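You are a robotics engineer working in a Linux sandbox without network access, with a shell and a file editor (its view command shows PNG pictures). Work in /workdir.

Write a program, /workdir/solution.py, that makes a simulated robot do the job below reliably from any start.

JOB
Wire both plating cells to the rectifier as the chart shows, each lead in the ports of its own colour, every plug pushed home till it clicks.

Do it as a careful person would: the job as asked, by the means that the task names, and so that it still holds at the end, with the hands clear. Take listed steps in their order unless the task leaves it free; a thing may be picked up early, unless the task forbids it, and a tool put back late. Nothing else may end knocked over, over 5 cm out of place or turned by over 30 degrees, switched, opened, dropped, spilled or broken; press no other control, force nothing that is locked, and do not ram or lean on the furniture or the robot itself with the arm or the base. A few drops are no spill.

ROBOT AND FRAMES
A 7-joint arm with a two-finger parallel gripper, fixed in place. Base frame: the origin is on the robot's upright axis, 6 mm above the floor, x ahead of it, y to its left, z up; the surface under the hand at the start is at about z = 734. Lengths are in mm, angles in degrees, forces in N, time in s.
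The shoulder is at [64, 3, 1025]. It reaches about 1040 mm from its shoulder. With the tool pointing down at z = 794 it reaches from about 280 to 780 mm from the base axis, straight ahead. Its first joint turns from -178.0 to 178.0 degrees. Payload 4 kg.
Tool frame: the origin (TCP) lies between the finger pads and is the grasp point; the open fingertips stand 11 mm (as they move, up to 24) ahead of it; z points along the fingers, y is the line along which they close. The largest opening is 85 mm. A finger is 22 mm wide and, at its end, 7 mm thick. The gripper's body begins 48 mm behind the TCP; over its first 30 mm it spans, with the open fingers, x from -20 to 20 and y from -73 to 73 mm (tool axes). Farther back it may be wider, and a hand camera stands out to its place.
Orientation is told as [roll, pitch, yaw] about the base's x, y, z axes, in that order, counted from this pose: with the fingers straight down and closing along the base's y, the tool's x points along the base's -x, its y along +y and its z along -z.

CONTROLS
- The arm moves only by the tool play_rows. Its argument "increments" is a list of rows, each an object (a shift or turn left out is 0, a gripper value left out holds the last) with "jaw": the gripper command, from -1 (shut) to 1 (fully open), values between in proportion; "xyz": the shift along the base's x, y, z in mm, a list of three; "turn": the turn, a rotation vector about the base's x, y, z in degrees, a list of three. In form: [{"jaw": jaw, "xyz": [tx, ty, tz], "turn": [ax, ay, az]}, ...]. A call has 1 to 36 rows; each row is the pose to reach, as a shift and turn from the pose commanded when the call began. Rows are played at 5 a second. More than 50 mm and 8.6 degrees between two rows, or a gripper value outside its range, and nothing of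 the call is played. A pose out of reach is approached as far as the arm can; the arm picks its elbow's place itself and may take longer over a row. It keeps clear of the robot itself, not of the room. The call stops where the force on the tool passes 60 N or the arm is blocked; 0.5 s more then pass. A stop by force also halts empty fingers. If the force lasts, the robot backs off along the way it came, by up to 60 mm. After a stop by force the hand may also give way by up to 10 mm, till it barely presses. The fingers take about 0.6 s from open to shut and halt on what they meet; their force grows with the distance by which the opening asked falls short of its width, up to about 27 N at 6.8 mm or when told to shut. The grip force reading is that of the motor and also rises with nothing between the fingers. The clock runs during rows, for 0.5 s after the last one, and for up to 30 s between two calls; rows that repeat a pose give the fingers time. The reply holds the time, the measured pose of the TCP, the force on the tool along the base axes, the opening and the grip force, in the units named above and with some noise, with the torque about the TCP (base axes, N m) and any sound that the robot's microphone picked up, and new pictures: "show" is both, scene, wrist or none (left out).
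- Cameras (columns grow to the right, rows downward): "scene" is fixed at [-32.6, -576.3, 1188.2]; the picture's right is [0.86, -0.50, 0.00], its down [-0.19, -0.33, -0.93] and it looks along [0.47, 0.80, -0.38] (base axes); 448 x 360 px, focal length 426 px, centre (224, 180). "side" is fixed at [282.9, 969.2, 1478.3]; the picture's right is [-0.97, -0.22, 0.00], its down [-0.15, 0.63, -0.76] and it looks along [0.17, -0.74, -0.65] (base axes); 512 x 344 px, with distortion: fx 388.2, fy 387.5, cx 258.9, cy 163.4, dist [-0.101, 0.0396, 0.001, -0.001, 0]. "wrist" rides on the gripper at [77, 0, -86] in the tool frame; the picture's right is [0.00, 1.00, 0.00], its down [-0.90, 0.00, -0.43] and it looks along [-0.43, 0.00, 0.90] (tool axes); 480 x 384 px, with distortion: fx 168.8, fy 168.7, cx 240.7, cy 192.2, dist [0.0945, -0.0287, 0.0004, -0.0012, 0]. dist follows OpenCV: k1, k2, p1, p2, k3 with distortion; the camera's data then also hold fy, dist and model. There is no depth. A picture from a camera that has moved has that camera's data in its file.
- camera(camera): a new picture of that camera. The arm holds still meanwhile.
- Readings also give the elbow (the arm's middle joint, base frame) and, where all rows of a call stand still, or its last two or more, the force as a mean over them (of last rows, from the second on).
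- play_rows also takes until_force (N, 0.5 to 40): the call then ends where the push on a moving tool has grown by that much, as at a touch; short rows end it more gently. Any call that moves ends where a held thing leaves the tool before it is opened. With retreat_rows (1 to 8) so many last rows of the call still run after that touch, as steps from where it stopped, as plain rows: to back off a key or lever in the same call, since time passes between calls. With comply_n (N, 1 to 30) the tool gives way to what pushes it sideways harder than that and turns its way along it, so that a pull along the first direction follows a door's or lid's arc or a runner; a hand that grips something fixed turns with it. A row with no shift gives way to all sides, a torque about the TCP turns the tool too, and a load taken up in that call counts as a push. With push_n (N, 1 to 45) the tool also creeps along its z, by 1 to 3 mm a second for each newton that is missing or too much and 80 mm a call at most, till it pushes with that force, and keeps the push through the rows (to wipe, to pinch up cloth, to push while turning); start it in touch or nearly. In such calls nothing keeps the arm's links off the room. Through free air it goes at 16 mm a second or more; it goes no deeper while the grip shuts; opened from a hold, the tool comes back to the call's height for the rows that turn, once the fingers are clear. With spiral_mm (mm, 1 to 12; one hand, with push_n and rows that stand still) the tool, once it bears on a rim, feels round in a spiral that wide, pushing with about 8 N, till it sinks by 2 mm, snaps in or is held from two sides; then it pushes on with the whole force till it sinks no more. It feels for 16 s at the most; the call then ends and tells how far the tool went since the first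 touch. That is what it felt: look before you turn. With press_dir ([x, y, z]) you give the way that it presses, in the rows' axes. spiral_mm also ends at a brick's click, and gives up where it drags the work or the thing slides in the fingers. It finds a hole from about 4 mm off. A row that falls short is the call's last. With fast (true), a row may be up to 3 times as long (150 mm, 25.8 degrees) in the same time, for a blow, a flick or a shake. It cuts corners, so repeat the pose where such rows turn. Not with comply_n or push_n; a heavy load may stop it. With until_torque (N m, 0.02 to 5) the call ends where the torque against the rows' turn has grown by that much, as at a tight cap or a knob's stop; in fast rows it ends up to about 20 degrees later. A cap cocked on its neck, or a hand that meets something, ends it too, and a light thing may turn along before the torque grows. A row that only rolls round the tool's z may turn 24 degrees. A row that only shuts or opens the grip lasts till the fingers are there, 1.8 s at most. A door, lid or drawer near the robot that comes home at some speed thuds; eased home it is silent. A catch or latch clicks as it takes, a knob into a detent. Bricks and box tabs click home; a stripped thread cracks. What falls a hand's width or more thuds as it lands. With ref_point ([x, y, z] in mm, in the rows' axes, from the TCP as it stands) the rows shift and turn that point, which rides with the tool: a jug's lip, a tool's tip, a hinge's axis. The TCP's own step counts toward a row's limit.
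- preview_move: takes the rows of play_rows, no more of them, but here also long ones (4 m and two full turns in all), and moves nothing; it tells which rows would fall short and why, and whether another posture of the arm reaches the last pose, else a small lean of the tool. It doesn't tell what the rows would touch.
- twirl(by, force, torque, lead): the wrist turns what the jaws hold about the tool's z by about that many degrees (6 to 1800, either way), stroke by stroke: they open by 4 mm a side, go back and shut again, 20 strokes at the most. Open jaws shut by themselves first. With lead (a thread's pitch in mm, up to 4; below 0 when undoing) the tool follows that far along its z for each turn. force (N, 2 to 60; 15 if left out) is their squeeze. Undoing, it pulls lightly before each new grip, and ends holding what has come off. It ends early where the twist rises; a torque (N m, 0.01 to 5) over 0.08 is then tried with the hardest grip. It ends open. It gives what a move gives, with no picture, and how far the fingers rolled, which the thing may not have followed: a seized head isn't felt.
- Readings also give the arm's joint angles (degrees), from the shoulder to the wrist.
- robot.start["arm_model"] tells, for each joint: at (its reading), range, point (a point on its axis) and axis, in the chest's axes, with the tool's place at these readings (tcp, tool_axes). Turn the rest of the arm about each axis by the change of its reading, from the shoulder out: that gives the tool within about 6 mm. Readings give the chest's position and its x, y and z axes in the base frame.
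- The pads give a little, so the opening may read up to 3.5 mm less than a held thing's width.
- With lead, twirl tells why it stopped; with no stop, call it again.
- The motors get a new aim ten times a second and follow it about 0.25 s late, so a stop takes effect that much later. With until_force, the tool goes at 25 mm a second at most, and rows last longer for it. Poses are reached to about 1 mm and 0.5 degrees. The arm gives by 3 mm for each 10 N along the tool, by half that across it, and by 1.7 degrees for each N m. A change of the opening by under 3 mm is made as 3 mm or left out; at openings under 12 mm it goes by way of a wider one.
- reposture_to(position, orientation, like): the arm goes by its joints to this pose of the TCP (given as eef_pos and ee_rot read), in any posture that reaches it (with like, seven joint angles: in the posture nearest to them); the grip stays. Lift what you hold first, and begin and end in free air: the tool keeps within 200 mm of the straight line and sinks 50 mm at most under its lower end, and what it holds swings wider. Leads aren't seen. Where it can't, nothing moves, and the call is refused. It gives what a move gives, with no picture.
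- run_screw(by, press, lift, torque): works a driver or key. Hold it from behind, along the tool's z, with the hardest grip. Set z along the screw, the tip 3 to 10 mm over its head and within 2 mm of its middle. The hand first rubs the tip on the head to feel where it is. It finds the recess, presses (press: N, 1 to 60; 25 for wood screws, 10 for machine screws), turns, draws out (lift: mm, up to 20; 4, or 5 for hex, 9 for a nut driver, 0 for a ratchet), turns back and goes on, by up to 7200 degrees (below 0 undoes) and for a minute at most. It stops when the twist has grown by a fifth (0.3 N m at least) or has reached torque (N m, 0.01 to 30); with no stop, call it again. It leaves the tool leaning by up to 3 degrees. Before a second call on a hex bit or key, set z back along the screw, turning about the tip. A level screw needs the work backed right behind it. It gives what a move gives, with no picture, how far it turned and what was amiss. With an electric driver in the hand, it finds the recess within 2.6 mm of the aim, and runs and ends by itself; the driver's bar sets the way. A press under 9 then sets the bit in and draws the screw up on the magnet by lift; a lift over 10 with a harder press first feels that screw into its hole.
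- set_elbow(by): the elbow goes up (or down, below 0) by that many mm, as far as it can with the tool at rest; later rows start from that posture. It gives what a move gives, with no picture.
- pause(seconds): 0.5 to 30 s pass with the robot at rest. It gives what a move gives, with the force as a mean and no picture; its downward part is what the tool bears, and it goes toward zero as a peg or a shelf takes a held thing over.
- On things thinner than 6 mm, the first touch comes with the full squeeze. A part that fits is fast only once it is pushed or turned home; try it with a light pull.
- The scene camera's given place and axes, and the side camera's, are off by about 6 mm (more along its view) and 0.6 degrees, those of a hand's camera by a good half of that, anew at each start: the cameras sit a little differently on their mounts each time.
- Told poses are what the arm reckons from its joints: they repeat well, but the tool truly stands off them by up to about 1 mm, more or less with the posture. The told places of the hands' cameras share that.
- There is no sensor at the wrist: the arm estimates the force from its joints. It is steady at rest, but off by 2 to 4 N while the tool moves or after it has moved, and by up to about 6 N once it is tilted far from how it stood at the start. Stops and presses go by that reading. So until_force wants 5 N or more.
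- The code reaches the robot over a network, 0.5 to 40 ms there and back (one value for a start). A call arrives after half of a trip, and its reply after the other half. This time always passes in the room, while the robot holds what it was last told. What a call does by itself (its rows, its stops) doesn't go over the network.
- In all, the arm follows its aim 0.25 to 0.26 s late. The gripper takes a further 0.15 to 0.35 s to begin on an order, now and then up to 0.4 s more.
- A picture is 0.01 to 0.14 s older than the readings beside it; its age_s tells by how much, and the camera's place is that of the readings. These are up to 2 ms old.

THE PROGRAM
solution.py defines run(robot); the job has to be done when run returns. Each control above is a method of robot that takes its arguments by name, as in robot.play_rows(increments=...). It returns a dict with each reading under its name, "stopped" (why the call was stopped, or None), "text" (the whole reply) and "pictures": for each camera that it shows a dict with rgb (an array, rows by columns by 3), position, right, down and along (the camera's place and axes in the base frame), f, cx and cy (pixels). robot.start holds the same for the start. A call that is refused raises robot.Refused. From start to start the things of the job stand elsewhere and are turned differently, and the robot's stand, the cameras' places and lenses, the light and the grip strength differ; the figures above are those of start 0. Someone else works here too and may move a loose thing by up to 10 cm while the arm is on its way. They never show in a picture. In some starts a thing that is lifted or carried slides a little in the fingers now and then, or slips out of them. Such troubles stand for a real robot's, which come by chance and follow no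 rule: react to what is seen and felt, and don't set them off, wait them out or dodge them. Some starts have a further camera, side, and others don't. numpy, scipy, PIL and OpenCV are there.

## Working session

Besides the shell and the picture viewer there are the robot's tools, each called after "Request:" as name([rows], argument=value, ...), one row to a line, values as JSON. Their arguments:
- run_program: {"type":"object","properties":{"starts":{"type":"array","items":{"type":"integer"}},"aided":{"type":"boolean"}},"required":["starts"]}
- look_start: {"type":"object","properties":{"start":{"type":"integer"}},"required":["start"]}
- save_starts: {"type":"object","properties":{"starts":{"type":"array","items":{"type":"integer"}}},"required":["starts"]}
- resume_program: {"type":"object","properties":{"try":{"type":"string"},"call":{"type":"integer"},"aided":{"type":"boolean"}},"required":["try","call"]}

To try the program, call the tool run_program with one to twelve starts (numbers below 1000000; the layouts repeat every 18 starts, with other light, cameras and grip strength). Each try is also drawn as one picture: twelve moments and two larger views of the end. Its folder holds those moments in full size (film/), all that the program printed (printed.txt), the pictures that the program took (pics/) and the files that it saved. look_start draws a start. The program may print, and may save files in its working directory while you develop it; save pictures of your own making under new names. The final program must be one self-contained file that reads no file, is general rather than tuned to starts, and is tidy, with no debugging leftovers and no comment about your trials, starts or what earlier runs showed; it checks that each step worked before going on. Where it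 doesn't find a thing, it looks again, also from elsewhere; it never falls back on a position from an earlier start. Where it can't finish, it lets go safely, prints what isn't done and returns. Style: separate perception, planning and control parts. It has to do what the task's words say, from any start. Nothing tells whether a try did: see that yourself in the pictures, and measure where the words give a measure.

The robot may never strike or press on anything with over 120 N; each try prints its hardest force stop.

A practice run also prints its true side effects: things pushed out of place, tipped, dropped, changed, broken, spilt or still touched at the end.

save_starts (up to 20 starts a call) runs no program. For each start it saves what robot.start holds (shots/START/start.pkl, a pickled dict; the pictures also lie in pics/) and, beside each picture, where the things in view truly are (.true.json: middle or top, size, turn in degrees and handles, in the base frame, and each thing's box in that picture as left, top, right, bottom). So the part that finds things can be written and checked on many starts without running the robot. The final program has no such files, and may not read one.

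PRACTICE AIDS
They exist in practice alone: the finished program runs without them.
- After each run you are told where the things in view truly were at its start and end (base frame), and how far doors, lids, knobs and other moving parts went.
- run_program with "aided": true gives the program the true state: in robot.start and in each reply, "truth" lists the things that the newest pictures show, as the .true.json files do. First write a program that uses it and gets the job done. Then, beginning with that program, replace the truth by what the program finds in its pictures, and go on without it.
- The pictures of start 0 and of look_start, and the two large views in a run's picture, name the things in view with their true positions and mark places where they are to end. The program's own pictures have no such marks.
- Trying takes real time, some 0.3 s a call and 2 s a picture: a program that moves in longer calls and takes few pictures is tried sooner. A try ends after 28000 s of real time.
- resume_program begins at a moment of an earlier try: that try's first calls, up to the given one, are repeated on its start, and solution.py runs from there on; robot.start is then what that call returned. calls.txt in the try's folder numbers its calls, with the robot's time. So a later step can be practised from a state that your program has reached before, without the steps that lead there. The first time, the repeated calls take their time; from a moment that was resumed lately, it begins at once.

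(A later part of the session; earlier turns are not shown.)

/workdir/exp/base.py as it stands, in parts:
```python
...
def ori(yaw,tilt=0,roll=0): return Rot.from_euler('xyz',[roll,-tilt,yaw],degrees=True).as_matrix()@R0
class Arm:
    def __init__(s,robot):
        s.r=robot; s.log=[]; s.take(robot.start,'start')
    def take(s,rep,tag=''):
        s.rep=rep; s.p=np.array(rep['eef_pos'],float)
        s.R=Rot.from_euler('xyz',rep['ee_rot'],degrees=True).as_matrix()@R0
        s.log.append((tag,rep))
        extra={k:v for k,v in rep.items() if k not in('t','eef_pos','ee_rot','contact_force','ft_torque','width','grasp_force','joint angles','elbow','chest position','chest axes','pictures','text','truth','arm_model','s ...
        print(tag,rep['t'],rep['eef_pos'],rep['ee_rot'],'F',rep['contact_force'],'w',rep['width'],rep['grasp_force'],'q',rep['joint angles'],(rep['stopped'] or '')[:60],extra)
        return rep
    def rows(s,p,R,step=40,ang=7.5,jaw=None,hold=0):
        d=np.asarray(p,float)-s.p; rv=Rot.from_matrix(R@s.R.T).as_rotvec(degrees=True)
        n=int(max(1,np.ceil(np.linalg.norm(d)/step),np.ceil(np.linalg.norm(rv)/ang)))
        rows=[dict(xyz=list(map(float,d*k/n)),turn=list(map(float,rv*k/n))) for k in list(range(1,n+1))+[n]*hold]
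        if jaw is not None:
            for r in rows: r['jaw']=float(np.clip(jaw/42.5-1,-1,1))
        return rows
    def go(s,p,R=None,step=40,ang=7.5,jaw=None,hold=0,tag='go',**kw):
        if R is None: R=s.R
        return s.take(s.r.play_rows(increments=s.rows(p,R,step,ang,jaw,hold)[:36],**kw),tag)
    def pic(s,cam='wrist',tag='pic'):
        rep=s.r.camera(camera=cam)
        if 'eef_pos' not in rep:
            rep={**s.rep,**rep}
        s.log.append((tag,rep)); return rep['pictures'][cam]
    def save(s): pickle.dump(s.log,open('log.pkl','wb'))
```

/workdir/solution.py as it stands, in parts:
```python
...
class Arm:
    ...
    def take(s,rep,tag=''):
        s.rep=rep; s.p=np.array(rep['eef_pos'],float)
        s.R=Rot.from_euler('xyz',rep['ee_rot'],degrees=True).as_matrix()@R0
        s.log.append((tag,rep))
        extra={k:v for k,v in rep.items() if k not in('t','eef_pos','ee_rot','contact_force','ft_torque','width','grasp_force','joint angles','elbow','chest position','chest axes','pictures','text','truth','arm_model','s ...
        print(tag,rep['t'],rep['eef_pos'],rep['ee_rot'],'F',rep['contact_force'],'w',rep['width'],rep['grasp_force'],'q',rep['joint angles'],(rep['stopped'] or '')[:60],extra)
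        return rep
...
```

View /workdir/v/a.png

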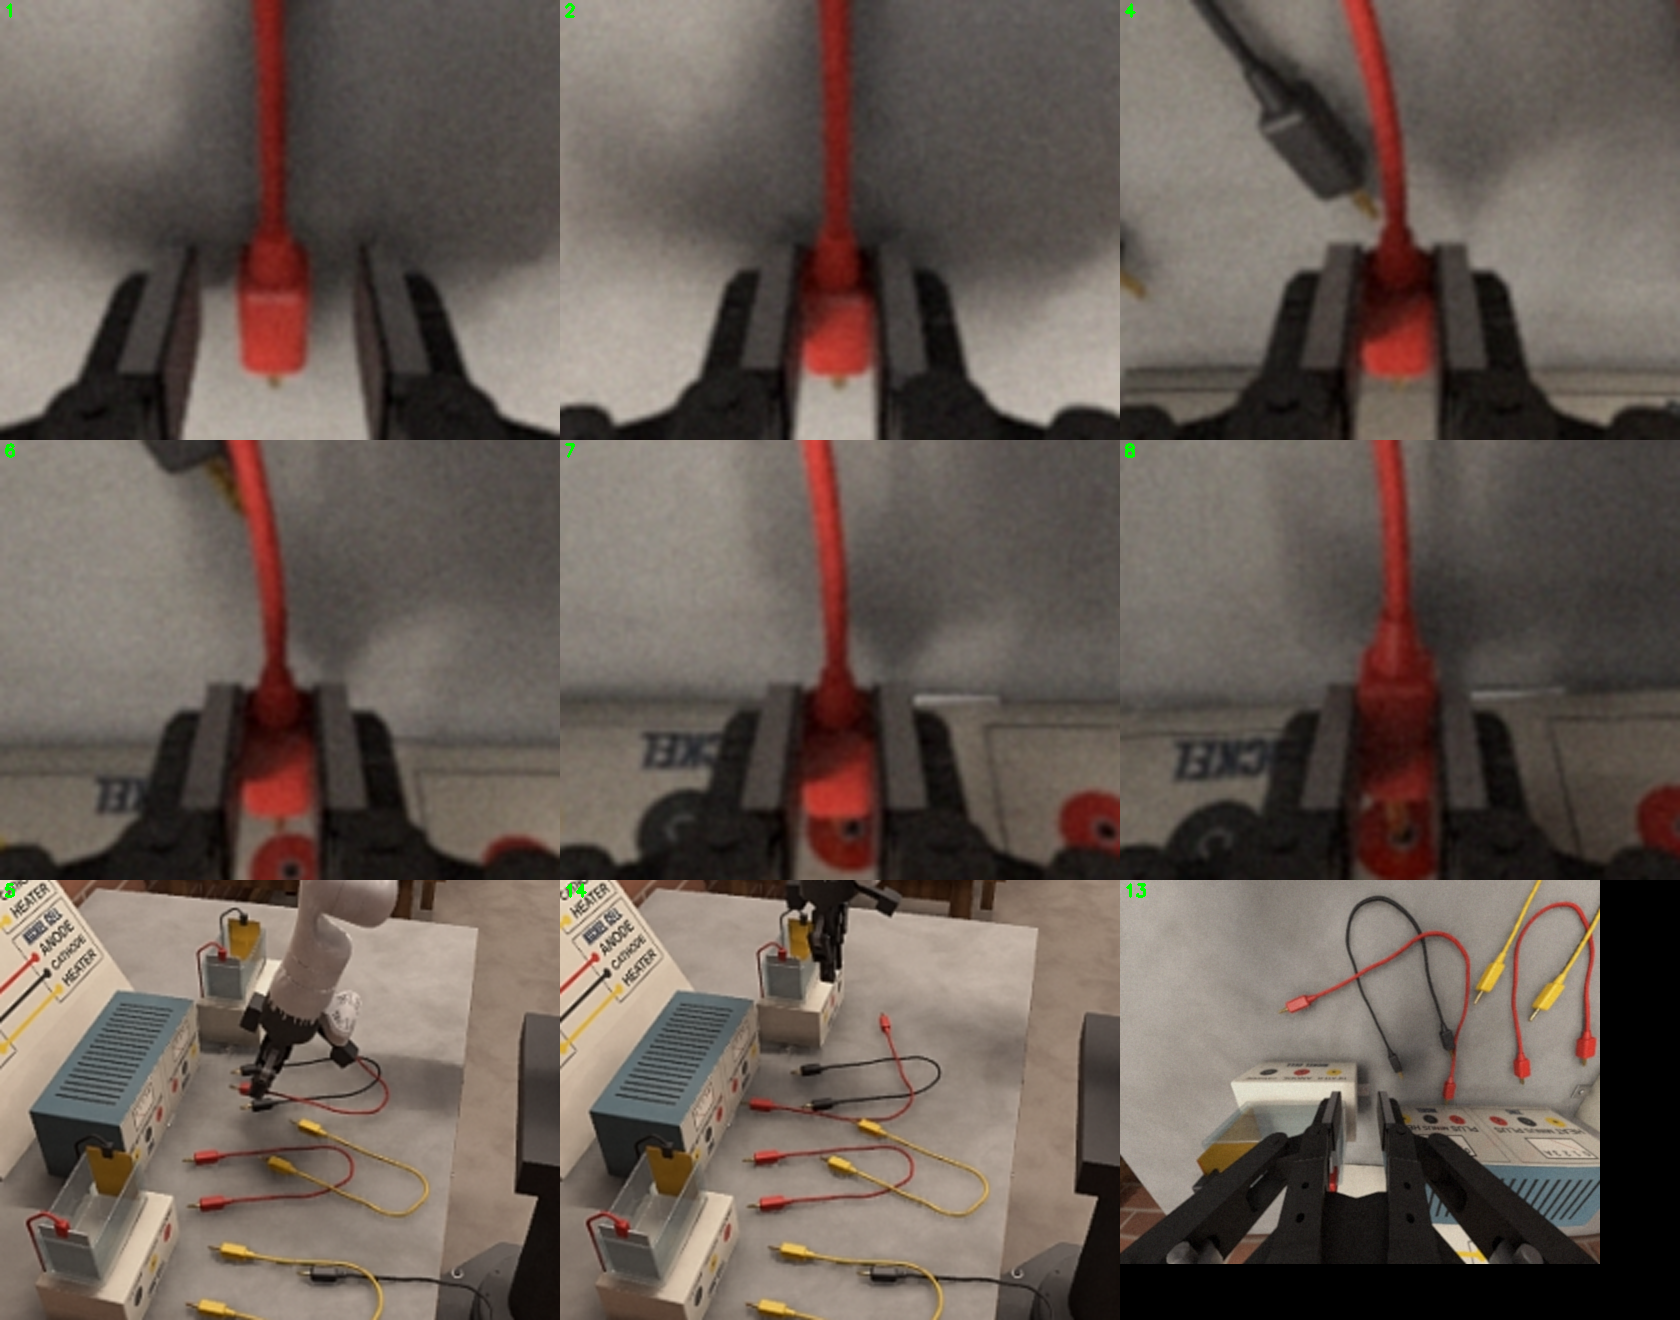

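```bash
cd /workdir && head -c 1500 runs/004_start0/calls.txt | cut -c1-100; python3 - <<'E'
s=open('exp/base.py').read()
s=s.replace("s.take(robot.start,'start')","s.take(robot.start,'start'); s.sync()")
s=s.replace("    def take(","    def sync(s): s.cp=s.p.copy(); s.cR=s.R.copy()\n    def take(")
s=s.replace("d=np.asarray(p,float)-s.p; rv=Rot.from_matrix(R@s.R.T)","d=np.asarray(p,float)-s.cp; rv=Rot.from_matrix(R@s.cR.T)")
s=s.replace("""        if R is None: R=s.R
        return s.take(s.r.play_rows(increments=s.rows(p,R,step,ang,jaw,hold)[:36],**kw),tag)""","""        if R is None: R=s.cR
        r=s.take(s.r.play_rows(increments=s.rows(p,R,step,ang,jaw,hold)[:36],**kw),tag)
        if r['stopped'] or 'push_n' in kw or 'out of reach' in r['text']: s.sync()
        else: s.cp=np.array(p,float); s.cR=R
        return r""")
open('exp/base.py','w').write(s)
E
cat > exp/e3.py <<'E'
def run(robot):
    a=Arm(robot); TZ=734.5
    def front(port,gap): return np.array([port[0]-46-gap,port[1],TZ+40+20.8])
    try:
        port=[641,209.7]
        for k in range(3): a.go(front(port,5),ori(0,20),step=10,hold=1,tag='same')
        for k in range(4): a.go(front(port,5+k%2),ori(0,20),step=10,hold=4,tag='tiny')
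        for dy,dz in [(0,0),(1,0),(1.7,0),(2.4,0),(-1,0),(-1.7,0),(0,1),(0,1.7),(0,2.4),(0,-1),(0,-1.7),(0,-2.4)]:
            o=np.array([0,dy,dz])
            a.go(front(port,3)+o*0,ori(0,20),step=10,hold=0,tag='back')
            a.go(front(port,3)+o,ori(0,20),step=10,hold=0,tag='pre')
            a.go(front(port,-8)+o,ori(0,20),step=1.5,until_force=6,tag=f'probe {dy} {dz}')
        a.go(front(port,3),ori(0,20),step=10,hold=0,tag='back')
        a.go(front(port,3)+[0,2.5,-2],ori(0,20),step=10,hold=0,tag='pre')
        r=a.go(a.cp,hold=3,push_n=9,spiral_mm=5,press_dir=[1,0,0],tag='spiral'); print(r['text'].split('\n')[-2:])
        a.pic()
        for g in range(14):
            r=a.go(a.cp+[1.5,0,0],step=1.5,hold=1,tag=f'in {g}')
            if r['contact_force'][0]<-27: break
        a.pic()
        a.go(a.p,tag='relax')
        a.go(a.cp-[1,0,0],tag='pull')
        a.go(a.p,jaw=26,hold=3,tag='open'); a.pic()
        a.go(a.p+[-15,0,60],tag='up'); a.pic()
        a.go([540,60,900],ori(0,0)); a.pic(); a.pic('side')
    finally: a.save()
E
cat exp/base.py exp/e3.py > solution.py
```

```text
1 22.6 s reposture_to
2 24.0 s play_rows
3 25.6 s play_rows
4 25.6 s camera
5 27.1 s play_rows
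6 27.1 s camera
7 28.5 s play_rows
8 28.5 s camera
9 29.9 s play_rows
10 29.9 s camera
11 33.0 s play_rows
12 33.1 s camera
13 33.1 s camera
14 34.5 s play_rows
15 34.5 s camera
16 35.7 s play_rows
17 37.3 s play_rows
18 38.2 s play_rows
19 40.5 s play_rows
20 41.5 s play_rows
21 43.9 s play_rows
22 44.8 s play_rows
23 47.1 s play_rows
24 48.0 s play_rows
25 49.9 s play_rows
26 50.8 s play_rows
27 52.6 s play_rows
28 53.5 s play_rows
29 55.3 s play_rows
30 56.2 s play_rows
31 57.8 s play_rows
32 58.7 s play_rows
33 60.4 s play_rows
34 61.4 s play_rows
35 63.0 s play_rows
36 63.9 s play_rows
37 65.7 s play_rows
38 66.6 s play_rows
39 68.2 s play_rows
40 69.2 s play_rows
41 70.9 s play_rows
42 71.8 s play_rows
43 73.5 s play_rows
44 74.5 s play_rows
45 76.2 s play_rows
46 77.2 s play_rows
47 78.9 s play_rows
48 79.8 s play_rows
49 81.6 s play_rows
50 82.5 s play_rows
51 82.5 s camera
52 84.1 s play_rows
53 85.4 s play_rows
54 87.0 s play_rows
55 88.7 s play_rows
56 90.4 s play_rows
57 92.9 s play_rows
58 95.0 s play_rows
59 97.3 s play_rows
60 100.4 s play_rows
61 102.9 s play_rows
62 105.7 s play_rows
63 108.7 s play_rows
64 108.7 s camera
65 108.8 s camera
66 108.8 s camera
67 110.5 s play_rows
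68 110.6 s camera
69 111.5 s play_rows
70 111.6 s camera
71 113.3 s play_rows
72 113.3 s camera
73 113.3 s camera
```

Request:
resume_program(try="004_start0", call=14, aided=true)

```text
start 0: the program ran to its end; ended at 113 s after 71 calls; force stops 0; side effects: none; picture: runs/005_start0/film.png
truly, at the start (base frame, mm): black lead middle [263.0, 468.0, 736.0]; black plug middle [370.0, 526.0, 741.0], turned -80.0 degrees; black plug middle [383.0, 448.0, 741.0], turned -80.0 degrees; yellow lead middle [379.0, 481.0, 744.0]; yellow plug middle [492.0, 520.0, 741.0], turned -90.0 degrees; yellow plug middle [492.0, 440.0, 741.0], turned -90.0 degrees; red lead middle [449.0, 294.0, 738.0]; red plug middle [539.0, 377.0, 741.0], turned -67.0 degrees; red plug middle [570.0, 303.0, 741.0], turned -67.0 degrees; yellow lead middle [352.0, 288.0, 738.0]; yellow plug middle [474.0, 294.0, 742.0], turned -106.0 degrees; yellow plug middle [451.0, 217.0, 741.0], turned -106.0 degrees; black lead middle [442.0, 99.0, 738.0]; black plug middle [527.0, 187.0, 741.0], turned -63.0 degrees; black plug middle [563.0, 116.0, 741.0], turned -63.0 degrees; red lead middle [352.0, -153.0, 738.0]
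truly, at the end (base frame, mm): black lead middle [263.0, 468.0, 736.0]; black plug middle [370.0, 526.0, 741.0], turned -80.0 degrees; black plug middle [383.0, 448.0, 741.0], turned -80.0 degrees; yellow lead middle [379.0, 481.0, 744.0]; yellow plug middle [492.0, 520.0, 741.0], turned -90.0 degrees; yellow plug middle [492.0, 440.0, 741.0], turned -90.0 degrees; red lead middle [449.0, 294.0, 738.0]; red plug middle [539.0, 377.0, 741.0], turned -67.0 degrees; red plug middle [570.0, 303.0, 741.0], turned -67.0 degrees; yellow lead middle [352.0, 288.0, 738.0]; yellow plug middle [474.0, 294.0, 742.0], turned -106.0 degrees; yellow plug middle [451.0, 217.0, 741.0], turned -106.0 degrees; black lead middle [442.0, 99.0, 738.0]; black plug middle [527.0, 187.0, 741.0], turned -63.0 degrees; black plug middle [563.0, 116.0, 741.0], turned -63.0 degrees; red lead middle [477.0, 143.0, 748.0]
6.7 [605.5, 208.7, 796.4] [0.4, -18.4, 1.0] F [-4.7, -1.3, 4.0] w 14.1 26.3 q [-7.5, 59.7, -58.2, 95.1, -101.2, -54.8, -80.3]  {}
in 2 97.6 [605.5, 208.6, 796.5] [0.4, -18.4, 1.1] F [-6.2, -1.1, 4.3] w 14.1 27.0 q [-7.5, 59.8, -58.2, 95.0, -101.3, -54.8, -80.1]  {}
in 3 98.5 [606.0, 208.5, 796.4] [0.4, -18.3, 1.1] F [-8.3, -2.0, 5.2] w 14.1 27.2 q [-7.4, 59.8, -58.2, 94.8, -101.5, -54.9, -79.9]  {}
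in 4 99.5 [606.3, 208.5, 796.5] [0.4, -18.2, 1.1] F [-10.2, -1.9, 5.5] w 14.1 26.9 q [-7.5, 59.9, -58.3, 94.6, -101.7, -55.0, -79.6]  {}
in 5 100.4 [606.7, 209.0, 796.6] [0.3, -18.1, 1.1] F [-12.4, -2.9, 5.7] w 14.1 26.8 q [-7.4, 59.9, -58.3, 94.3, -101.9, -55.2, -79.3]  {}
in 6 101.3 [607.1, 208.8, 796.7] [0.3, -18.0, 1.2] F [-14.9, -2.9, 6.1] w 14.1 26.6 q [-7.4, 60.0, -58.3, 94.1, -102.1, -55.2, -79.0]  {}
in 7 102.3 [607.8, 208.8, 796.7] [0.3, -18.0, 1.1] F [-16.9, -3.9, 7.8] w 14.1 26.9 q [-7.3, 60.0, -58.2, 93.9, -102.2, -55.3, -78.9]  {}
in 8 103.2 [608.0, 208.8, 796.8] [0.3, -17.7, 1.1] F [-18.9, -3.8, 7.3] w 14.1 26.7 q [-7.3, 60.1, -58.3, 93.6, -102.5, -55.5, -78.4]  {}
in 9 104.2 [611.6, 209.2, 796.3] [0.3, -18.0, 1.1] F [-15.3, -2.9, 7.1] w 14.1 26.4 q [-7.2, 60.3, -58.2, 93.3, -102.3, -55.3, -78.4]  {'heard': 'snap'}
in 10 105.1 [611.7, 209.3, 796.3] [0.3, -17.9, 1.1] F [-17.5, -3.3, 6.8] w 14.1 26.6 q [-7.2, 60.3, -58.2, 93.0, -102.5, -55.5, -78.1]  {}
in 11 106.0 [611.7, 209.3, 796.3] [0.3, -17.8, 1.1] F [-18.9, -3.1, 7.1] w 14.1 26.9 q [-7.2, 60.4, -58.2, 92.9, -102.6, -55.6, -77.9]  {}
in 12 107.0 [612.1, 209.4, 795.9] [0.2, -17.5, 1.2] F [-22.6, -3.4, 7.5] w 14.1 27.1 q [-7.2, 60.5, -58.3, 92.5, -103.0, -55.8, -77.3]  {}
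in 13 107.9 [612.4, 209.3, 795.8] [0.1, -17.2, 1.1] F [-25.5, -4.3, 9.2] w 14.1 26.9 q [-7.1, 60.7, -58.3, 92.1, -103.4, -56.1, -76.9]  {}
relax 108.7 [611.9, 209.5, 795.0] [0.5, -18.3, 0.9] F [0.3, 1.3, 1.6] w 14.1 26.2 q [-7.2, 60.1, -57.7, 93.7, -101.9, -54.6, -79.1]  {}
pull 109.4 [611.8, 209.5, 794.9] [0.5, -18.5, 0.8] F [2.5, 1.1, 1.8] w 14.1 27.9 q [-7.2, 60.0, -57.6, 93.9, -101.6, -54.5, -79.4]  {}
open 110.8 [611.9, 209.5, 795.0] [0.5, -18.5, 0.8] F [3.3, 0.8, 2.0] w 25.9 0.0 q [-7.2, 60.0, -57.6, 93.9, -101.6, -54.5, -79.4]  {'mean force': [3.31, 0.74, 2.0]}
up 111.7 [596.8, 208.7, 855.3] [0.6, -18.5, 0.8] F [1.3, 0.3, 0.4] w 25.9 0.1 q [-9.3, 54.4, -62.8, 94.4, -107.7, -59.0, -76.1]  {}
go 113.3 [540.2, 59.5, 900.0] [0.2, -0.3, -0.1] F [0.7, 0.2, 0.4] w 25.9 0.0 q [-30.2, 53.1, -72.4, 90.5, -128.1, -75.3, -49.5]  {}
```

```bash
cd /workdir; sed -e 's/ q \[[^]]*\]//; s/the force on the tool changed by as much a//' runs/005*/printed.txt | grep -v '^back' | cut -c1-250 | head -42
```

```text
start 34.5 [572.6, 206.6, 795.2] [0.4, -19.9, 0.1] F [1.4, 0.5, 3.4] w 14.1 26.5  {}
same 35.6 [589.5, 209.5, 795.5] [-0.1, -19.7, -0.3] F [1.5, -1.6, 2.1] w 14.1 26.4  {}
same 36.5 [589.5, 209.4, 795.6] [-0.1, -19.7, -0.3] F [1.5, -1.5, 2.1] w 14.1 26.5  {'mean force': [1.5, -1.54, 2.13]}
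same 37.5 [589.5, 209.4, 795.6] [-0.1, -19.7, -0.3] F [1.6, -1.5, 2.2] w 14.1 26.7  {'mean force': [1.5, -1.53, 2.12]}
tiny 39.0 [589.5, 209.4, 795.6] [-0.1, -19.7, -0.3] F [1.5, -1.6, 2.1] w 14.1 26.7  {'mean force': [1.5, -1.53, 2.13]}
tiny 40.6 [588.5, 209.7, 795.6] [-0.1, -19.7, -0.3] F [2.1, -1.6, 1.6] w 14.1 26.8  {'mean force': [2.09, -1.59, 1.57]}
tiny 42.1 [589.3, 209.4, 795.7] [-0.1, -19.7, -0.3] F [1.5, -1.6, 1.5] w 14.1 26.4  {'mean force': [1.49, -1.6, 1.51]}
tiny 43.6 [588.6, 209.9, 795.5] [-0.1, -19.7, -0.3] F [0.8, -1.1, 2.0] w 14.1 27.1  {'mean force': [0.84, -1.12, 1.98]}
pre 45.1 [591.3, 209.6, 795.5] [-0.1, -19.7, -0.3] F [0.8, -2.1, 1.9] w 14.1 27.6  {'mean force': [0.85, -2.05, 2.0]}
probe 0 0 47.2 [599.7, 210.0, 795.9] [0.0, -19.5, -0.2] F [-4.3, 0.0, 3.9] w 14.1 27.1  {}
pre 48.9 [591.4, 210.8, 795.4] [-0.3, -19.9, -0.1] F [0.9, 0.1, 1.0] w 14.1 26.8  {}
probe 1 0 51.0 [599.8, 210.4, 795.8] [-0.5, -19.7, -0.2] F [-3.1, -2.4, 2.1] w 14.1 26.9  {}
pre 52.7 [591.3, 211.3, 795.6] [-0.3, -19.9, -0.1] F [3.5, 0.5, 1.5] w 14.1 26.9  {}
probe 1.7 0 55.1 [599.5, 210.5, 795.9] [-0.5, -19.8, -0.2] F [2.7, -0.2, 1.1] w 14.1 26.9 stopped in row 8:  {}
pre 56.5 [591.6, 213.3, 795.2] [-0.1, -20.0, 0.1] F [1.5, -0.4, 1.6] w 14.1 26.6  {}
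probe 2.4 0 58.4 [595.0, 213.0, 794.6] [0.4, -20.0, 0.1] F [1.5, -0.8, 1.1] w 14.1 26.9 stopped in row 6:  {}
pre 59.9 [591.8, 208.2, 795.5] [0.0, -20.1, -0.2] F [3.1, -0.5, 1.8] w 14.1 26.9  {}
probe -1 0 62.2 [600.2, 209.6, 795.5] [0.2, -19.9, 0.1] F [3.7, 3.0, 1.2] w 14.1 26.5 stopped in row 8:  {}
pre 63.8 [591.5, 206.5, 795.2] [-0.1, -20.3, -0.3] F [1.6, -0.4, 1.9] w 14.1 27.2  {}
probe -1.7 0 65.7 [595.0, 207.2, 795.4] [-0.1, -20.1, -0.2] F [1.0, 0.1, 2.8] w 14.1 27.1 stopped in row 7:  {}
pre 67.1 [592.0, 209.3, 796.3] [-0.1, -20.1, -0.2] F [2.2, 0.0, 2.5] w 14.1 27.2  {}
probe 0 1 69.3 [600.0, 210.0, 795.9] [-0.1, -19.7, -0.2] F [-3.0, 0.3, 2.3] w 14.1 26.7  {}
pre 71.0 [592.4, 208.7, 796.4] [-0.1, -20.1, -0.2] F [2.0, 0.4, 1.3] w 14.1 26.7  {}
probe 0 1.7 73.4 [599.9, 209.9, 796.1] [-0.1, -19.5, -0.1] F [1.4, 0.4, -1.6] w 14.1 27.1 stopped in row 8:  {}
pre 74.8 [592.5, 209.4, 799.0] [-0.2, -20.6, -0.1] F [1.8, -0.4, 0.8] w 14.1 26.5  {}
probe 0 2.4 76.7 [595.0, 209.5, 798.6] [-0.2, -20.6, -0.1] F [2.8, -1.0, 1.0] w 14.1 26.6 stopped in row 6:  {}
pre 78.1 [591.9, 210.3, 794.6] [0.1, -20.2, 0.3] F [2.5, 0.6, 1.5] w 14.1 26.5  {}
probe 0 -1 80.6 [600.4, 209.4, 795.4] [0.1, -20.2, 0.3] F [2.1, 0.8, 0.5] w 14.1 26.6 stopped in row 8:  {}
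pre 82.0 [591.4, 209.7, 791.9] [-0.1, -19.7, -0.1] F [2.1, -0.2, 1.3] w 14.1 27.1  {}
probe 0 -1.7 83.7 [595.0, 210.0, 792.3] [-0.1, -19.7, -0.1] F [0.8, 0.4, 0.6] w 14.1 26.5 stopped in row 6:  {}
pre 85.2 [592.5, 209.1, 793.3] [0.1, -20.3, -0.2] F [0.8, -0.3, 0.3] w 14.1 26.5  {}
probe 0 -2.4 87.0 [595.4, 209.8, 793.7] [0.0, -20.1, -0.2] F [1.9, -1.0, 0.0] w 14.1 27.1 stopped in row 6:  {}
pre 88.5 [592.0, 211.8, 792.4] [0.0, -20.1, 0.3] F [1.6, -1.2, 1.0] w 14.1 26.5  {}
spiral 94.8 [605.3, 208.6, 796.2] [0.5, -18.7, 1.0] F [2.1, 0.5, 2.1] w 14.1 27.2 stopped in row 4: it sank and bears again, or is held from t {'mean force': [-4.39, -0.17, 2.52], 'the tool went since the first touch': [10.3, -3.9, 3.5]}
['chest axes: [[1.0, 0.0, 0.0], [0.0, 1.0, 0.0], [0.0, 0.0, 1.0]]', 'stopped in row 4: it sank and bears again, or is held from two sides; the commanded pose is now the measured one']
in 0 95.7 [605.4, 208.6, 796.3] [0.5, -18.6, 1.0] F [-0.5, -0.5, 2.8] w 14.1 27.1  {}
in 1 96.7 [605.5, 208.7, 796.4] [0.4, -18.4, 1.0] F [-4.7, -1.3, 4.0] w 14.1 26.3  {}
in 2 97.6 [605.5, 208.6, 796.5] [0.4, -18.4, 1.1] F [-6.2, -1.1, 4.3] w 14.1 27.0  {}
in 3 98.5 [606.0, 208.5, 796.4] [0.4, -18.3, 1.1] F [-8.3, -2.0, 5.2] w 14.1 27.2  {}
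in 4 99.5 [606.3, 208.5, 796.5] [0.4, -18.2, 1.1] F [-10.2, -1.9, 5.5] w 14.1 26.9  {}
in 5 100.4 [606.7, 209.0, 796.6] [0.3, -18.1, 1.1] F [-12.4, -2.9, 5.7] w 14.1 26.8  {}
in 6 101.3 [607.1, 208.8, 796.7] [0.3, -18.0, 1.2] F [-14.9, -2.9, 6.1] w 14.1 26.6  {}
```

```bash
mkdir -p /workdir/src && cd /workdir && cat > src/00_head.py <<'E'
"""Wire both plating cells to the rectifier.

The chart joins each rectifier channel to the cell of the same metal, red port to
red port, black to black and yellow to yellow.  The program finds the panels and the
leads with the hand camera, takes one plug at a time, pushes it in until it clicks,
and looks over the bench again before every next step.

Parts: models, perception, planning, control, the job.  Units: mm, degrees, N.
The bench frame has its origin on the bench top below the middle of the rectifier's
panel, with x into the panel, y to the left and z up.
"""
import itertools
from dataclasses import dataclass, field

import cv2
import numpy as np
from scipy import ndimage
from scipy.optimize import least_squares, minimize
from scipy.spatial.transform import Rotation

E
cat > src/10_models.py <<'E'

# ======================================================================================
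# Models: sizes of the things and of the hand, and a little geometry
# ======================================================================================

COLOURS = ("red", "black", "yellow")
ROUGH_BENCH_Z = 740.0              # base frame; only to aim the first pictures

PORT_HEIGHT = 40.0
PORT_RADIUS = 12.0
RECTIFIER_PORTS = (-110.0, -70.0, -30.0, 30.0, 70.0, 110.0)
CELL_PORTS = (-44.0, 0.0, 44.0)
CELL_SEARCH_AT = (-80.0, 260.0)    # where beside the rectifier the search for a cell begins
# Boxes (low corner, high corner), from the foot of the panel's middle.
RECTIFIER_BOXES = (((0, -135, 0), (120, 135, 116)),)
CELL_BOXES = (((0, -74, 0), (112, 74, 71)), ((24, -66, 0), (112, 66, 137)),
              ((45, -66, 0), (118, 66, 174)), ((42, -92, 0), (70, 92, 4)))

# A plug's frame: origin in the middle of its body, x towards the pin.
PLUG_HALF_LENGTH = 19.0
PLUG_HALF_WIDTH = 7.0
PIN_TIP = 37.0
PLUG_TAIL = -31.0                  # end of the sleeve, where the cord comes out
PIN_TRAVEL = 17.0                  # from touching the panel to clicked home
CORD_LENGTH = 380.0

TOOL_DOWN = np.diag([-1.0, 1.0, -1.0])
CAMERA_IN_TOOL = np.array([77.0, 0.0, -86.0])
CAMERA_LEAN = 25.5                 # between the hand camera's axis and the fingers
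FINGER_REACH = 24.3                # fingertips ahead of the TCP when nearly shut
FINGER_HALF_WIDTH = 11.0
FINGER_THICKNESS = 7.5
WRIST_BEHIND_TCP = 309.5
FULL_OPENING = 85.0
UP = np.array([0.0, 0.0, 1.0])


def wrap(angle):
    return (angle + 180.0) % 360.0 - 180.0


def ahead(yaw):
    """Level unit vector(s) of a heading."""
    yaw = np.radians(yaw)
    return np.stack([np.cos(yaw), np.sin(yaw), np.zeros_like(yaw)], axis=-1)


def bearing(vector):
    return float(np.degrees(np.arctan2(vector[1], vector[0])))


def about_z(yaw):
    return Rotation.from_euler("z", yaw, degrees=True).as_matrix()


def grid(xs, ys, zs):
    """All combinations of the coordinates, without the axes that hold only one value."""
    return np.stack(np.meshgrid(xs, ys, zs, indexing="ij"), axis=-1).squeeze().astype(float)


def corners(low, high):
    return np.array(list(itertools.product(*zip(low, high))), float)


@dataclass
class Frame:
    """An upright frame within another one."""
    origin: np.ndarray
    yaw: float = 0.0

    def outward(self, points):
        return np.asarray(points, float) @ about_z(self.yaw).T + self.origin

    def inward(self, points):
        return (np.asarray(points, float) - self.origin) @ about_z(self.yaw)


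@dataclass
class Pose:
    """The hand: its TCP, its heading, and how far the fingers lean forward from straight down."""
    tcp: np.ndarray
    yaw: float = 0.0
    lean: float = 0.0

    @classmethod
    def with_camera_at(cls, place, yaw, lean):
        return cls(np.asarray(place, float) - cls(UP, yaw, lean).axes @ CAMERA_IN_TOOL, yaw, lean)

    @classmethod
    def looking_at(cls, target, distance, yaw, lean):
        slant = np.radians(lean + CAMERA_LEAN)
        sight = np.sin(slant) * ahead(yaw) - np.cos(slant) * UP
        return cls.with_camera_at(target - distance * sight, yaw, lean)

    @property
    def axes(self):
        return Rotation.from_euler("yz", [-self.lean, self.yaw], degrees=True).as_matrix() @ TOOL_DOWN

    def shifted(self, by):
        return Pose(self.tcp + by, self.yaw, self.lean)

    def at_height(self, z):
        return self.shifted((z - self.tcp[2]) * UP)

    def towards(self, other, part):
        return Pose(self.tcp + part * (other.tcp - self.tcp), self.yaw + part * (other.yaw - self.yaw),
                    self.lean + part * (other.lean - self.lean))

    def steps_to(self, other, shift, turn):
        """Evenly spaced poses up to the other one, no farther apart than the shift and turn."""
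        count = max(np.linalg.norm(other.tcp - self.tcp) / shift,
                    np.hypot(other.yaw - self.yaw, other.lean - self.lean) / turn, 1.0)
        count = int(np.ceil(count))
        return [self.towards(other, (k + 1) / count) for k in range(count)]


@dataclass(eq=False)
class Port:
    place: np.ndarray
    colour: str
    metal: str
    unit: str
    wired: bool = False

    def __str__(self):
        return f"{self.colour} port of the {self.metal} {self.unit}"

    @property
    def seat(self):
        """Frame of a plug that is home in this port."""
        return Frame(self.place - (PIN_TIP - PIN_TRAVEL) * ahead(0.0))


@dataclass(eq=False)
class Unit:
    """The rectifier or a cell, placed by the foot of its panel's middle."""
    foot: np.ndarray
    offsets: tuple
    shape: tuple

    @property
    def port_places(self):
        return self.foot + grid([0.0], self.offsets, [PORT_HEIGHT])

    @property
    def boxes(self):
        return [(self.foot + low, self.foot + high) for low, high in self.shape]


@dataclass
class Bench:
    """What is known of the work place."""
    frame: Frame                                                       # within the base frame
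    mount: np.ndarray = field(default_factory=lambda: np.zeros(6))     # the hand camera's error
    units: list = field(default_factory=list)
    ports: list = field(default_factory=list)

    @property
    def boxes(self):
        return [box for unit in self.units for box in unit.boxes]


@dataclass(eq=False)
class Plug:
    """One end of a lead: loose on the bench, or home in a port."""
    colour: str
    frame: Frame
    score: float = 1.0
    port: Port = None
    partner: "Plug" = None
    cord: np.ndarray = None        # points along the cord, from this plug on

    @property
    def place(self):
        return self.frame.origin

    @property
    def tail(self):
        return self.frame.outward([PLUG_TAIL, 0.0, 0.0])


class Trouble(Exception):
    """A step did not work."""

E
cat > src/20_view.py <<'E'

# ======================================================================================
# Perception
# ======================================================================================

class View:
    """A picture of the hand camera, white-balanced, that can be read at bench-frame points."""

    def __init__(self, picture, bench, opening):
        self.picture, self.bench = picture, bench
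        rgb = picture["rgb"].astype(np.float32)
        upper = rgb[:rgb.shape[0] // 2].reshape(-1, 3) + 1.0
        tint = np.median(upper / upper.mean(axis=1, keepdims=True), axis=0)
        self.rgb = rgb / (tint * np.median(upper))
        self.told_axes = np.array([picture["right"], picture["down"], picture["along"]], float)
        self.free = self._beside_hand(opening)

    @property
    def place(self):
        told = np.asarray(self.picture["position"], float)
        return self.bench.frame.inward(told + self.bench.mount[:3] @ self.told_axes)

    def project(self, points):
        error = Rotation.from_rotvec(self.bench.mount[3:], degrees=True).as_matrix()
        axes = error @ self.told_axes @ about_z(self.bench.frame.yaw)
        return self._lens((np.asarray(points, float) - self.place) @ axes.T)

    def _lens(self, points):
        camera = self.picture
        depth = np.maximum(points[..., 2], 1e-3)
        x, y = points[..., 0] / depth, points[..., 1] / depth
        shrink = 2.0 / np.maximum(np.hypot(x, y), 2.0)     # the lens model holds only near the picture
        x, y = x * shrink, y * shrink
        k1, k2, p1, p2, k3 = camera.get("dist", np.zeros(5))
        r2 = x * x + y * y
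        gain = 1.0 + r2 * (k1 + r2 * (k2 + r2 * k3))
        u = x * gain + 2 * p1 * x * y + p2 * (r2 + 2 * x * x)
        v = y * gain + 2 * p2 * x * y + p1 * (r2 + 2 * y * y)
        grow = 1.0 / np.maximum(shrink, 0.05)
        return np.stack([camera["f"] * u * grow + camera["cx"] - 0.5,
                         camera.get("fy", camera["f"]) * v * grow + camera["cy"] - 0.5], axis=-1)

    def _beside_hand(self, opening):
        """Mask of the pixels that the hand itself does not cover."""
        free = np.ones(self.rgb.shape[:2], np.float32)
        sin, cos = np.sin(np.radians(CAMERA_LEAN)), np.cos(np.radians(CAMERA_LEAN))
        axes = np.array([[0, 1, 0], [-cos, 0, -sin], [-sin, 0, cos]])
        gap, tip = opening / 2, FINGER_REACH - 13.3 * (opening / FULL_OPENING) ** 2.7
        parts = [corners((-14, gap - 4, tip - 40), (14, gap + 13, tip + 4)),
                 np.vstack([corners((-16, gap - 4, tip - 45), (17, gap + 22, tip - 30)),
                            corners((-20, gap + 20, tip - 56), (19, gap + 38, tip - 42)),
                            corners((-22, 2, -80), (24, 76, -66))]),
                 corners((-22, 0, -80), (22, 30, -58))]
        for part, side in itertools.product(parts, (1, -1)):
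            blank_out(free, self._lens((part * [1, side, 1] - CAMERA_IN_TOOL) @ axes.T))
        return free

    def beside(self, boxes, margin):
        """Mask of the pixels that neither the hand nor the boxes cover."""
        free = self.free.copy()
        for low, high in boxes:
            spans = [np.linspace(a - margin, b + margin, 5) for a, b in zip(low, high)]
            blank_out(free, self.project(grid(*spans)))
        return free

    def read(self, points, *images):
        """Values of each image at a two-dimensional array of points."""
        pixels = self.project(points).astype(np.float32)
        return [cv2.remap(image, pixels, None, cv2.INTER_LINEAR) for image in images]


def blank_out(mask, pixels):
    cv2.fillConvexPoly(mask, cv2.convexHull(pixels.reshape(-1, 2).round().astype(np.int32)), 0.0)


def ramp(values, low, high):
    return np.clip((values - low) / (high - low), 0.0, 1.0).astype(np.float32)


def hues(rgb):
    """How red, how yellow and how blue the colours are, each from 0 to 1."""
    r, g, b = np.moveaxis(rgb, -1, 0)
    top = rgb.max(axis=-1) + 0.08
    red = ramp((r - g) / top, 0.12, 0.42) * ramp((r - 2 * g + b) / top, 0.0, 0.12)
    yellow = ramp((g - b) / top, 0.10, 0.40) * ramp((r - b) / top, 0.05, 0.2)
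    blue = ramp((b - r) / top, 0.10, 0.22)
    return red, yellow, blue


def turned_grid(reach, yaw, step=1.0):
    """Coordinates along and across a heading, for a square filter kernel."""
    span = np.arange(-reach, reach + step / 2, step)
    return np.moveaxis(Frame(np.zeros(3), yaw).inward(grid(span, span, [0.0]))[..., :2], -1, 0)


def mean_over(image, region):
    """For each cell, the image's mean over the region laid around it."""
    kernel = region.astype(np.float32)
    return cv2.filter2D(image, -1, kernel / kernel.sum(), borderType=cv2.BORDER_CONSTANT)

E
cat > src/30_panels.py <<'E'

# ---- The rectifier, the cells and their ports ----------------------------------------

def find_rectifier(view):
    """Rough frame of the rectifier's panel, from its blue top; None if it is not in view."""
    step, (depth, half_width, height) = 5.0, RECTIFIER_BOXES[0][1]
    span = np.arange(-1000.0, 1000.0, step)
    plane = grid(span, span, [height])
    rgb, seen = view.read(plane, cv2.blur(view.rgb, (3, 3)), view.free)
    blue = hues(rgb)[2] * seen
    best_score, best = 0.55, None
    for yaw in np.arange(0.0, 180.0, 1.5):
        along, across = np.abs(turned_grid(190, yaw, step))
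        top = (along < depth / 2) & (across < half_width)
        around = (along < depth / 2 + 25) & (across < half_width + 25) & ~top
        score = mean_over(blue, top) - 1.5 * mean_over(blue, around)
        if score.max() > best_score:
            best_score, best = score.max(), (plane.reshape(-1, 3)[score.argmax()] * [1, 1, 0], yaw)
    if best is None:
        return None
    middle, yaw = best
    if ahead(yaw) @ (middle - view.place) < 0:
        yaw -= 180.0
    return Frame(middle - depth / 2 * ahead(yaw), yaw)


def panel_ink(view, unit, ys, zs):
    """A panel seen from straight ahead: its colours, how strongly it is printed on, where it shows."""
    others = [box for other in view.bench.units if other is not unit for box in other.boxes]
    rgb, seen = view.read(unit.foot + grid([0.0], ys, zs), view.rgb, view.beside(others, 2.0))
    paleness = cv2.GaussianBlur(rgb.min(axis=-1), (0, 0), 0.7)
    side = int(34 / (ys[1] - ys[0])) | 1
    blank = cv2.morphologyEx(paleness, cv2.MORPH_CLOSE, np.ones((side, side), np.uint8))
    return rgb, 1.0 - paleness / (blank + 1e-3), seen > 0.99


def find_port_row(view, unit, slack):
    """Shift within the panel's plane that lays the unit's ports on a row of discs, or None."""
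    reach = max(unit.offsets) + slack + 25
    ys, zs = np.arange(-reach, reach + 1), PORT_HEIGHT + np.arange(-slack - 20, slack + 21)
    rgb, ink, seen = panel_ink(view, unit, ys, zs)
    radius = np.hypot(*turned_grid(18, 0.0))
    ink = ramp(ink, 0.15, 0.5)
    disc = mean_over(ink * seen, radius < PORT_RADIUS - 1) - mean_over(ink, abs(radius - PORT_RADIUS - 3.5) < 2)

    def at_ports(image):
        return np.array([ndimage.shift(image, (-offset, 0), order=0) for offset in unit.offsets])

    score = at_ports(cv2.dilate(disc, np.ones((7, 7), np.uint8)) + 0.2 * disc).mean(axis=0) / 1.2
    for hue in hues(rgb)[:2]:
        score *= at_ports(mean_over(hue, radius < PORT_RADIUS - 2)).max(axis=0) > 0.5
    if score.max() < 0.5:
        return None
    row, column = np.unravel_index(score.argmax(), score.shape)
    return np.array([0.0, ys[row], zs[column] - PORT_HEIGHT])


def fit_disc(view, place, seen):
    """Middle of the port's disc near a place, within the panel's plane; None unless it shows clearly."""
    turns = np.radians(np.arange(0, 360, 10))
    spokes = np.stack([0 * turns, np.cos(turns), np.sin(turns)], axis=-1)
    paleness, radius = view.rgb.min(axis=-1), PORT_RADIUS
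    for slack in (6.0, 4.0, 3.5):
        radii = radius + np.arange(-slack, slack + 0.1, 0.25)
        values, shown = view.read(place + spokes[:, None] * radii[:, None], paleness, seen)
        if shown.min() < 0.99:
            return None
        rise = np.maximum(np.diff(ndimage.gaussian_filter1d(values, 2.0, axis=1), axis=1), 0.0) ** 3
        edge = rise @ (radii[1:] - 0.125) / (rise.sum(axis=1) + 1e-12)
        terms = np.column_stack([np.ones(len(spokes)), spokes[:, 1:]])
        fit = least_squares(lambda x: terms @ x - edge, [radius, 0, 0], loss="cauchy", f_scale=0.3)
        radius, place = fit.x[0], place + [0.0, *fit.x[1:]]
        if abs(radius - PORT_RADIUS) > 2.5:
            return None
    contrast = np.median(values[:, 0]) / (np.median(values[:, -1]) + 1e-3)
    return place if np.quantile(np.abs(fit.fun), 0.85) < 0.8 and contrast < 0.75 else None


def sight_ports(view, unit, slack):
    """(view, unit, port number, pixel) for each of the unit's ports that shows clearly."""
    sight = unit.foot + PORT_HEIGHT * UP - view.place
    distance = np.linalg.norm(sight)
    if distance > 420 or sight[0] < 0.35 * distance:
        return []
    shift = find_port_row(view, unit, slack) if slack else np.zeros(3)
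    if shift is None:
        return []
    seen = view.beside([box for other in view.bench.units if other is not unit for box in other.boxes], 2.0)
    discs = [fit_disc(view, place + shift, seen) for place in unit.port_places]
    return [(view, unit, k, view.project(disc)) for k, disc in enumerate(discs) if disc is not None]


def adjust_bench(bench, sightings, felt_z=None):
    """Fit the bench frame, the cells' places and the hand camera's error to the sightings of ports.

    Returns the typical miss in pixels.
    """
    cells = bench.units[1:]
    start = np.concatenate([bench.mount, bench.frame.origin, [bench.frame.yaw], *[c.foot[:2] for c in cells]])
    by_view = [(view, list(group)) for view, group in itertools.groupby(sightings, lambda s: s[0])]

    def misses(x):
        bench.mount, bench.frame = x[:6].copy(), Frame(x[6:9].copy(), x[9])
        for cell, foot in zip(cells, x[10:].reshape(-1, 2)):
            cell.foot = np.array([*foot, 0.0])
        places = {unit: unit.port_places for unit in bench.units}
        pixels = [view.project([places[unit][k] for _, unit, k, _ in group]) - [s[3] for s in group]
                  for view, group in by_view]
        priors = [x[:3] / 12.0, x[3:6] / 1.2, (x[6:] - start[6:]) / 100.0]
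        if felt_z is not None:
            priors.append(np.full(16, x[8] - felt_z) / 2.0)
        return np.concatenate([np.concatenate(pixels).ravel(), *priors])

    fit = least_squares(misses, start, loss="soft_l1", f_scale=0.3)
    return float(np.median(np.hypot(*misses(fit.x)[:2 * len(sightings)].reshape(-1, 2).T)))

E
cat > src/60_arm.py <<'E'

# ======================================================================================
# Control
# ======================================================================================

class Arm:
    """Moves the hand through bench-frame poses and keeps the latest readings."""

    ROWS_PER_CALL = 36

    def __init__(self, robot, bench):
        self.robot, self.bench = robot, bench
        self.shoulder_in_base = np.add(robot.start["chest position"], robot.start["arm_model"]["point"][1])
        self.sounds = []
        self._note(robot.start)
        self._aim_at_measured()

    def _note(self, reply):
        self.reply = reply
        if reply.get("heard"):
            self.sounds.append(str(reply["heard"]))

    def _measured(self):
        turn = Rotation.from_euler("xyz", self.reply["ee_rot"], degrees=True).as_matrix()
        return np.array(self.reply["eef_pos"], float), turn @ TOOL_DOWN

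    def _aim_at_measured(self):
        self.aim = self._measured()

    def _in_base(self, pose):
        return self.bench.frame.outward(pose.tcp), about_z(self.bench.frame.yaw) @ pose.axes

    def _in_bench(self, tcp, axes):
        turn = Rotation.from_matrix(about_z(-self.bench.frame.yaw) @ axes @ TOOL_DOWN)
        _, pitch, yaw = turn.as_euler("xyz", degrees=True)
        return Pose(self.bench.frame.inward(tcp), yaw, -pitch)

    @property
    def pose(self):
        return self._in_bench(*self._measured())

    @property
    def aimed_pose(self):
        return self._in_bench(*self.aim)

    @property
    def shoulder(self):
        return self.bench.frame.inward(self.shoulder_in_base)

    @property
    def force(self):
        return np.array(self.reply["contact_force"], float) @ about_z(self.bench.frame.yaw)

    @property
    def opening(self):
        return float(self.reply["width"])

    def look(self):
        return View(self.robot.camera(camera="wrist")["pictures"]["wrist"], self.bench, self.opening)

    def _rows(self, poses, opening=None):
        rows = []
        for tcp, axes in map(self._in_base, poses):
            turn = Rotation.from_matrix(axes @ self.aim[1].T).as_rotvec(degrees=True)
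            rows.append({"xyz": (tcp - self.aim[0]).tolist(), "turn": turn.tolist()})
            if opening is not None:
                rows[-1]["jaw"] = 2.0 * opening / FULL_OPENING - 1.0
        return rows

    def _spaced(self, waypoints, step):
        stops = [self.aimed_pose, *waypoints]
        return [pose for a, b in zip(stops, stops[1:]) for pose in a.steps_to(b, step, 7.0)]

    def play(self, waypoints, step=35.0, opening=None, dwell=0, **options):
        """Go through the waypoints; False if the arm stopped or fell short on the way."""
        poses = self._spaced(waypoints, step) + [waypoints[-1]] * dwell
        for first in range(0, len(poses), self.ROWS_PER_CALL):
            part = poses[first:first + self.ROWS_PER_CALL]
            self._note(self.robot.play_rows(increments=self._rows(part, opening), **options))
            if self.reply["stopped"] or "out of reach" in self.reply["text"] or "push_n" in options:
                self._aim_at_measured()
                return False
            self.aim = self._in_base(part[-1])
        return True

    def move(self, *waypoints, **options):
        if not self.play(waypoints, **options):
            raise Trouble(f"the arm did not get through: {self.reply['stopped'] or 'out of reach'}")

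    def take_posture(self, pose, like):
        tcp, axes = self._in_base(pose)
        angles = Rotation.from_matrix(axes @ TOOL_DOWN).as_euler("xyz", degrees=True)
        try:
            self._note(self.robot.reposture_to(position=tcp.tolist(), orientation=angles.tolist(), like=like))
        except self.robot.Refused:
            return False
        self._aim_at_measured()
        return not self.reply["stopped"]

E
cat > exp/harness.py <<'E'


# ---- development harness (not part of the final program) ----
import pickle as _pk, time as _tm
class _Rec:
    def __init__(s, robot):
        s._r=robot; s.start=robot.start; s.Refused=robot.Refused; s.log=[('start',{},robot.start)]; s.f=open('trace.txt','w')
    def __getattr__(s, name):
        def call(**kw):
            try: rep=getattr(s._r,name)(**kw)
            except s.Refused as e:
                s.log.append((name,kw,('refused',str(e)))); print(len(s.log)-1,name,'REFUSED',e,file=s.f); raise
            s.log.append((name,kw,rep))
            if 'eef_pos' in rep:
                extra={k:v for k,v in rep.items() if k not in('t','eef_pos','ee_rot','contact_force','ft_torque','width','grasp_force','joint angles','elbow','chest position','chest axes','pictures','text','truth','arm_model','stopped','mean force') and not k.startswith(('joints allow','stopped in'))}
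                print(len(s.log)-1,rep['t'],{k:v for k,v in kw.items() if k not in('increments','press_dir','position','orientation','like')} or '',rep['eef_pos'],rep['ee_rot'],'F',rep['contact_force'],'w',rep['width'],rep['grasp_force'],'q',[round(x) for x in rep['joint angles']],(rep['stopped'] or '')[:50],extra or '',file=s.f,flush=True)
            else: print(len(s.log)-1,name,rep['text'][:150],file=s.f,flush=True)
            return rep
        return call
_run=run
def run(robot):
    global print
    import builtins
    r=_Rec(robot); t0=_tm.time()
    def print(*a,**k):
        builtins.print(*a,**k) if 'file' in k else (builtins.print('##',*a,file=r.f,flush=True))
    try: _run(r)
    finally:
        _pk.dump(r.log,open('log.pkl','wb')); builtins.print('real',round(_tm.time()-t0),'cpu',round(_tm.process_time()))
E
cat > exp/e4.py <<'E'

def run(robot):
    np.set_printoptions(precision=2,suppress=True,linewidth=150)
    bench=Bench(Frame(ROUGH_BENCH_Z*UP)); arm=Arm(robot,bench)
    az=22.
    print(arm.take_posture(Pose(arm.shoulder*[1,1,0]+390*ahead(az)+340*UP,az,10),[az-40,40,-80,90,-130,-80,-40]))
    arm.move(Pose(arm.shoulder*[1,1,0]+470*ahead(az)+340*UP,az,25))
    f=find_rectifier(arm.look()); print(f)
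    bench.frame=Frame(bench.frame.outward(f.origin),f.yaw)
    bench.units=[Unit(np.zeros(3),RECTIFIER_PORTS,RECTIFIER_BOXES)]+[Unit(np.array([-80,s*260.,0]),CELL_PORTS,CELL_BOXES) for s in (1,-1)]
    S=[];views=[]
    for u in bench.units:
        for d,yaw,lean in ((260,0,22),(250,35,15),(240,-35,25),(205,0,25)):
            ok=arm.play([Pose.looking_at(u.foot+40*UP,d,yaw,lean)])
            v=arm.look(); views.append(v); s=sight_ports(v,u,40); S+=s
            print(ok,len(s),adjust_bench(bench,S),bench.mount,bench.frame,[c.foot for c in bench.units[1:]])
    for x,ys in ((-225,(-330,-110,110,330)),(-350,(300,0,-300))):
        for y in ys:
            arm.play([Pose.with_camera_at([x,y,290],0,0)]); arm.look()
    T=[t for t in robot.log[-5][2]['truth'] if 'plug' in t['name']]
    T=[t for t in T if 'black' in t['name']]+[t for t in T if 'black' not in t['name']][::3]
    for t in T:
        c=bench.frame.inward(t['centre']); 
        arm.play([Pose.with_camera_at([min(c[0]-55,-230 if abs(c[1])>80 else -160),c[1],185],0,5)],opening=26); arm.look()
    arm.play([Pose(np.array([-150,-480,60.]),0,0)],opening=14); arm.look()
    arm.play([Pose(np.array([-150,-480,35.]),0,0)]);
    arm.play([Pose(np.array([-150,-480,10.]),0,0)],step=2,until_force=6); print('touch',arm.pose.tcp[2]-FINGER_REACH)
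E
cat src/{00,10,20,30,60}_*.py exp/e4.py exp/harness.py > solution.py
```

```text
(no output)
```

Request:
run_program(starts=[0], aided=true)

```text
start 0: the program ran to its end; ended at 85 s after 57 calls; force stops 0; side effects: none; picture: runs/006_start0/film.png
truly, at the start (base frame, mm): black lead middle [263.0, 468.0, 736.0]; black plug middle [370.0, 526.0, 741.0], turned -80.0 degrees; black plug middle [383.0, 448.0, 741.0], turned -80.0 degrees; yellow lead middle [379.0, 481.0, 744.0]; yellow plug middle [492.0, 520.0, 741.0], turned -90.0 degrees; yellow plug middle [492.0, 440.0, 741.0], turned -90.0 degrees; red lead middle [449.0, 294.0, 738.0]; red plug middle [539.0, 377.0, 741.0], turned -67.0 degrees; red plug middle [570.0, 303.0, 741.0], turned -67.0 degrees; yellow lead middle [352.0, 288.0, 738.0]; yellow plug middle [474.0, 294.0, 742.0], turned -106.0 degrees; yellow plug middle [451.0, 217.0, 741.0], turned -106.0 degrees; black lead middle [442.0, 99.0, 738.0]; black plug middle [527.0, 187.0, 741.0], turned -63.0 degrees; black plug middle [563.0, 116.0, 741.0], turned -63.0 degrees; red lead middle [352.0, -153.0, 738.0]
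truly, at the end (base frame, mm): black lead middle [263.0, 468.0, 736.0]; black plug middle [370.0, 526.0, 741.0], turned -80.0 degrees; black plug middle [383.0, 448.0, 741.0], turned -80.0 degrees; yellow lead middle [379.0, 481.0, 744.0]; yellow plug middle [492.0, 520.0, 741.0], turned -90.0 degrees; yellow plug middle [492.0, 440.0, 741.0], turned -90.0 degrees; red lead middle [449.0, 294.0, 738.0]; red plug middle [539.0, 377.0, 741.0], turned -67.0 degrees; red plug middle [570.0, 303.0, 741.0], turned -67.0 degrees; yellow lead middle [352.0, 288.0, 738.0]; yellow plug middle [474.0, 294.0, 742.0], turned -106.0 degrees; yellow plug middle [451.0, 217.0, 741.0], turned -106.0 degrees; black lead middle [442.0, 99.0, 738.0]; black plug middle [527.0, 187.0, 741.0], turned -63.0 degrees; black plug middle [563.0, 116.0, 741.0], turned -63.0 degrees; red lead middle [352.0, -153.0, 738.0]
real 54 cpu 4
```

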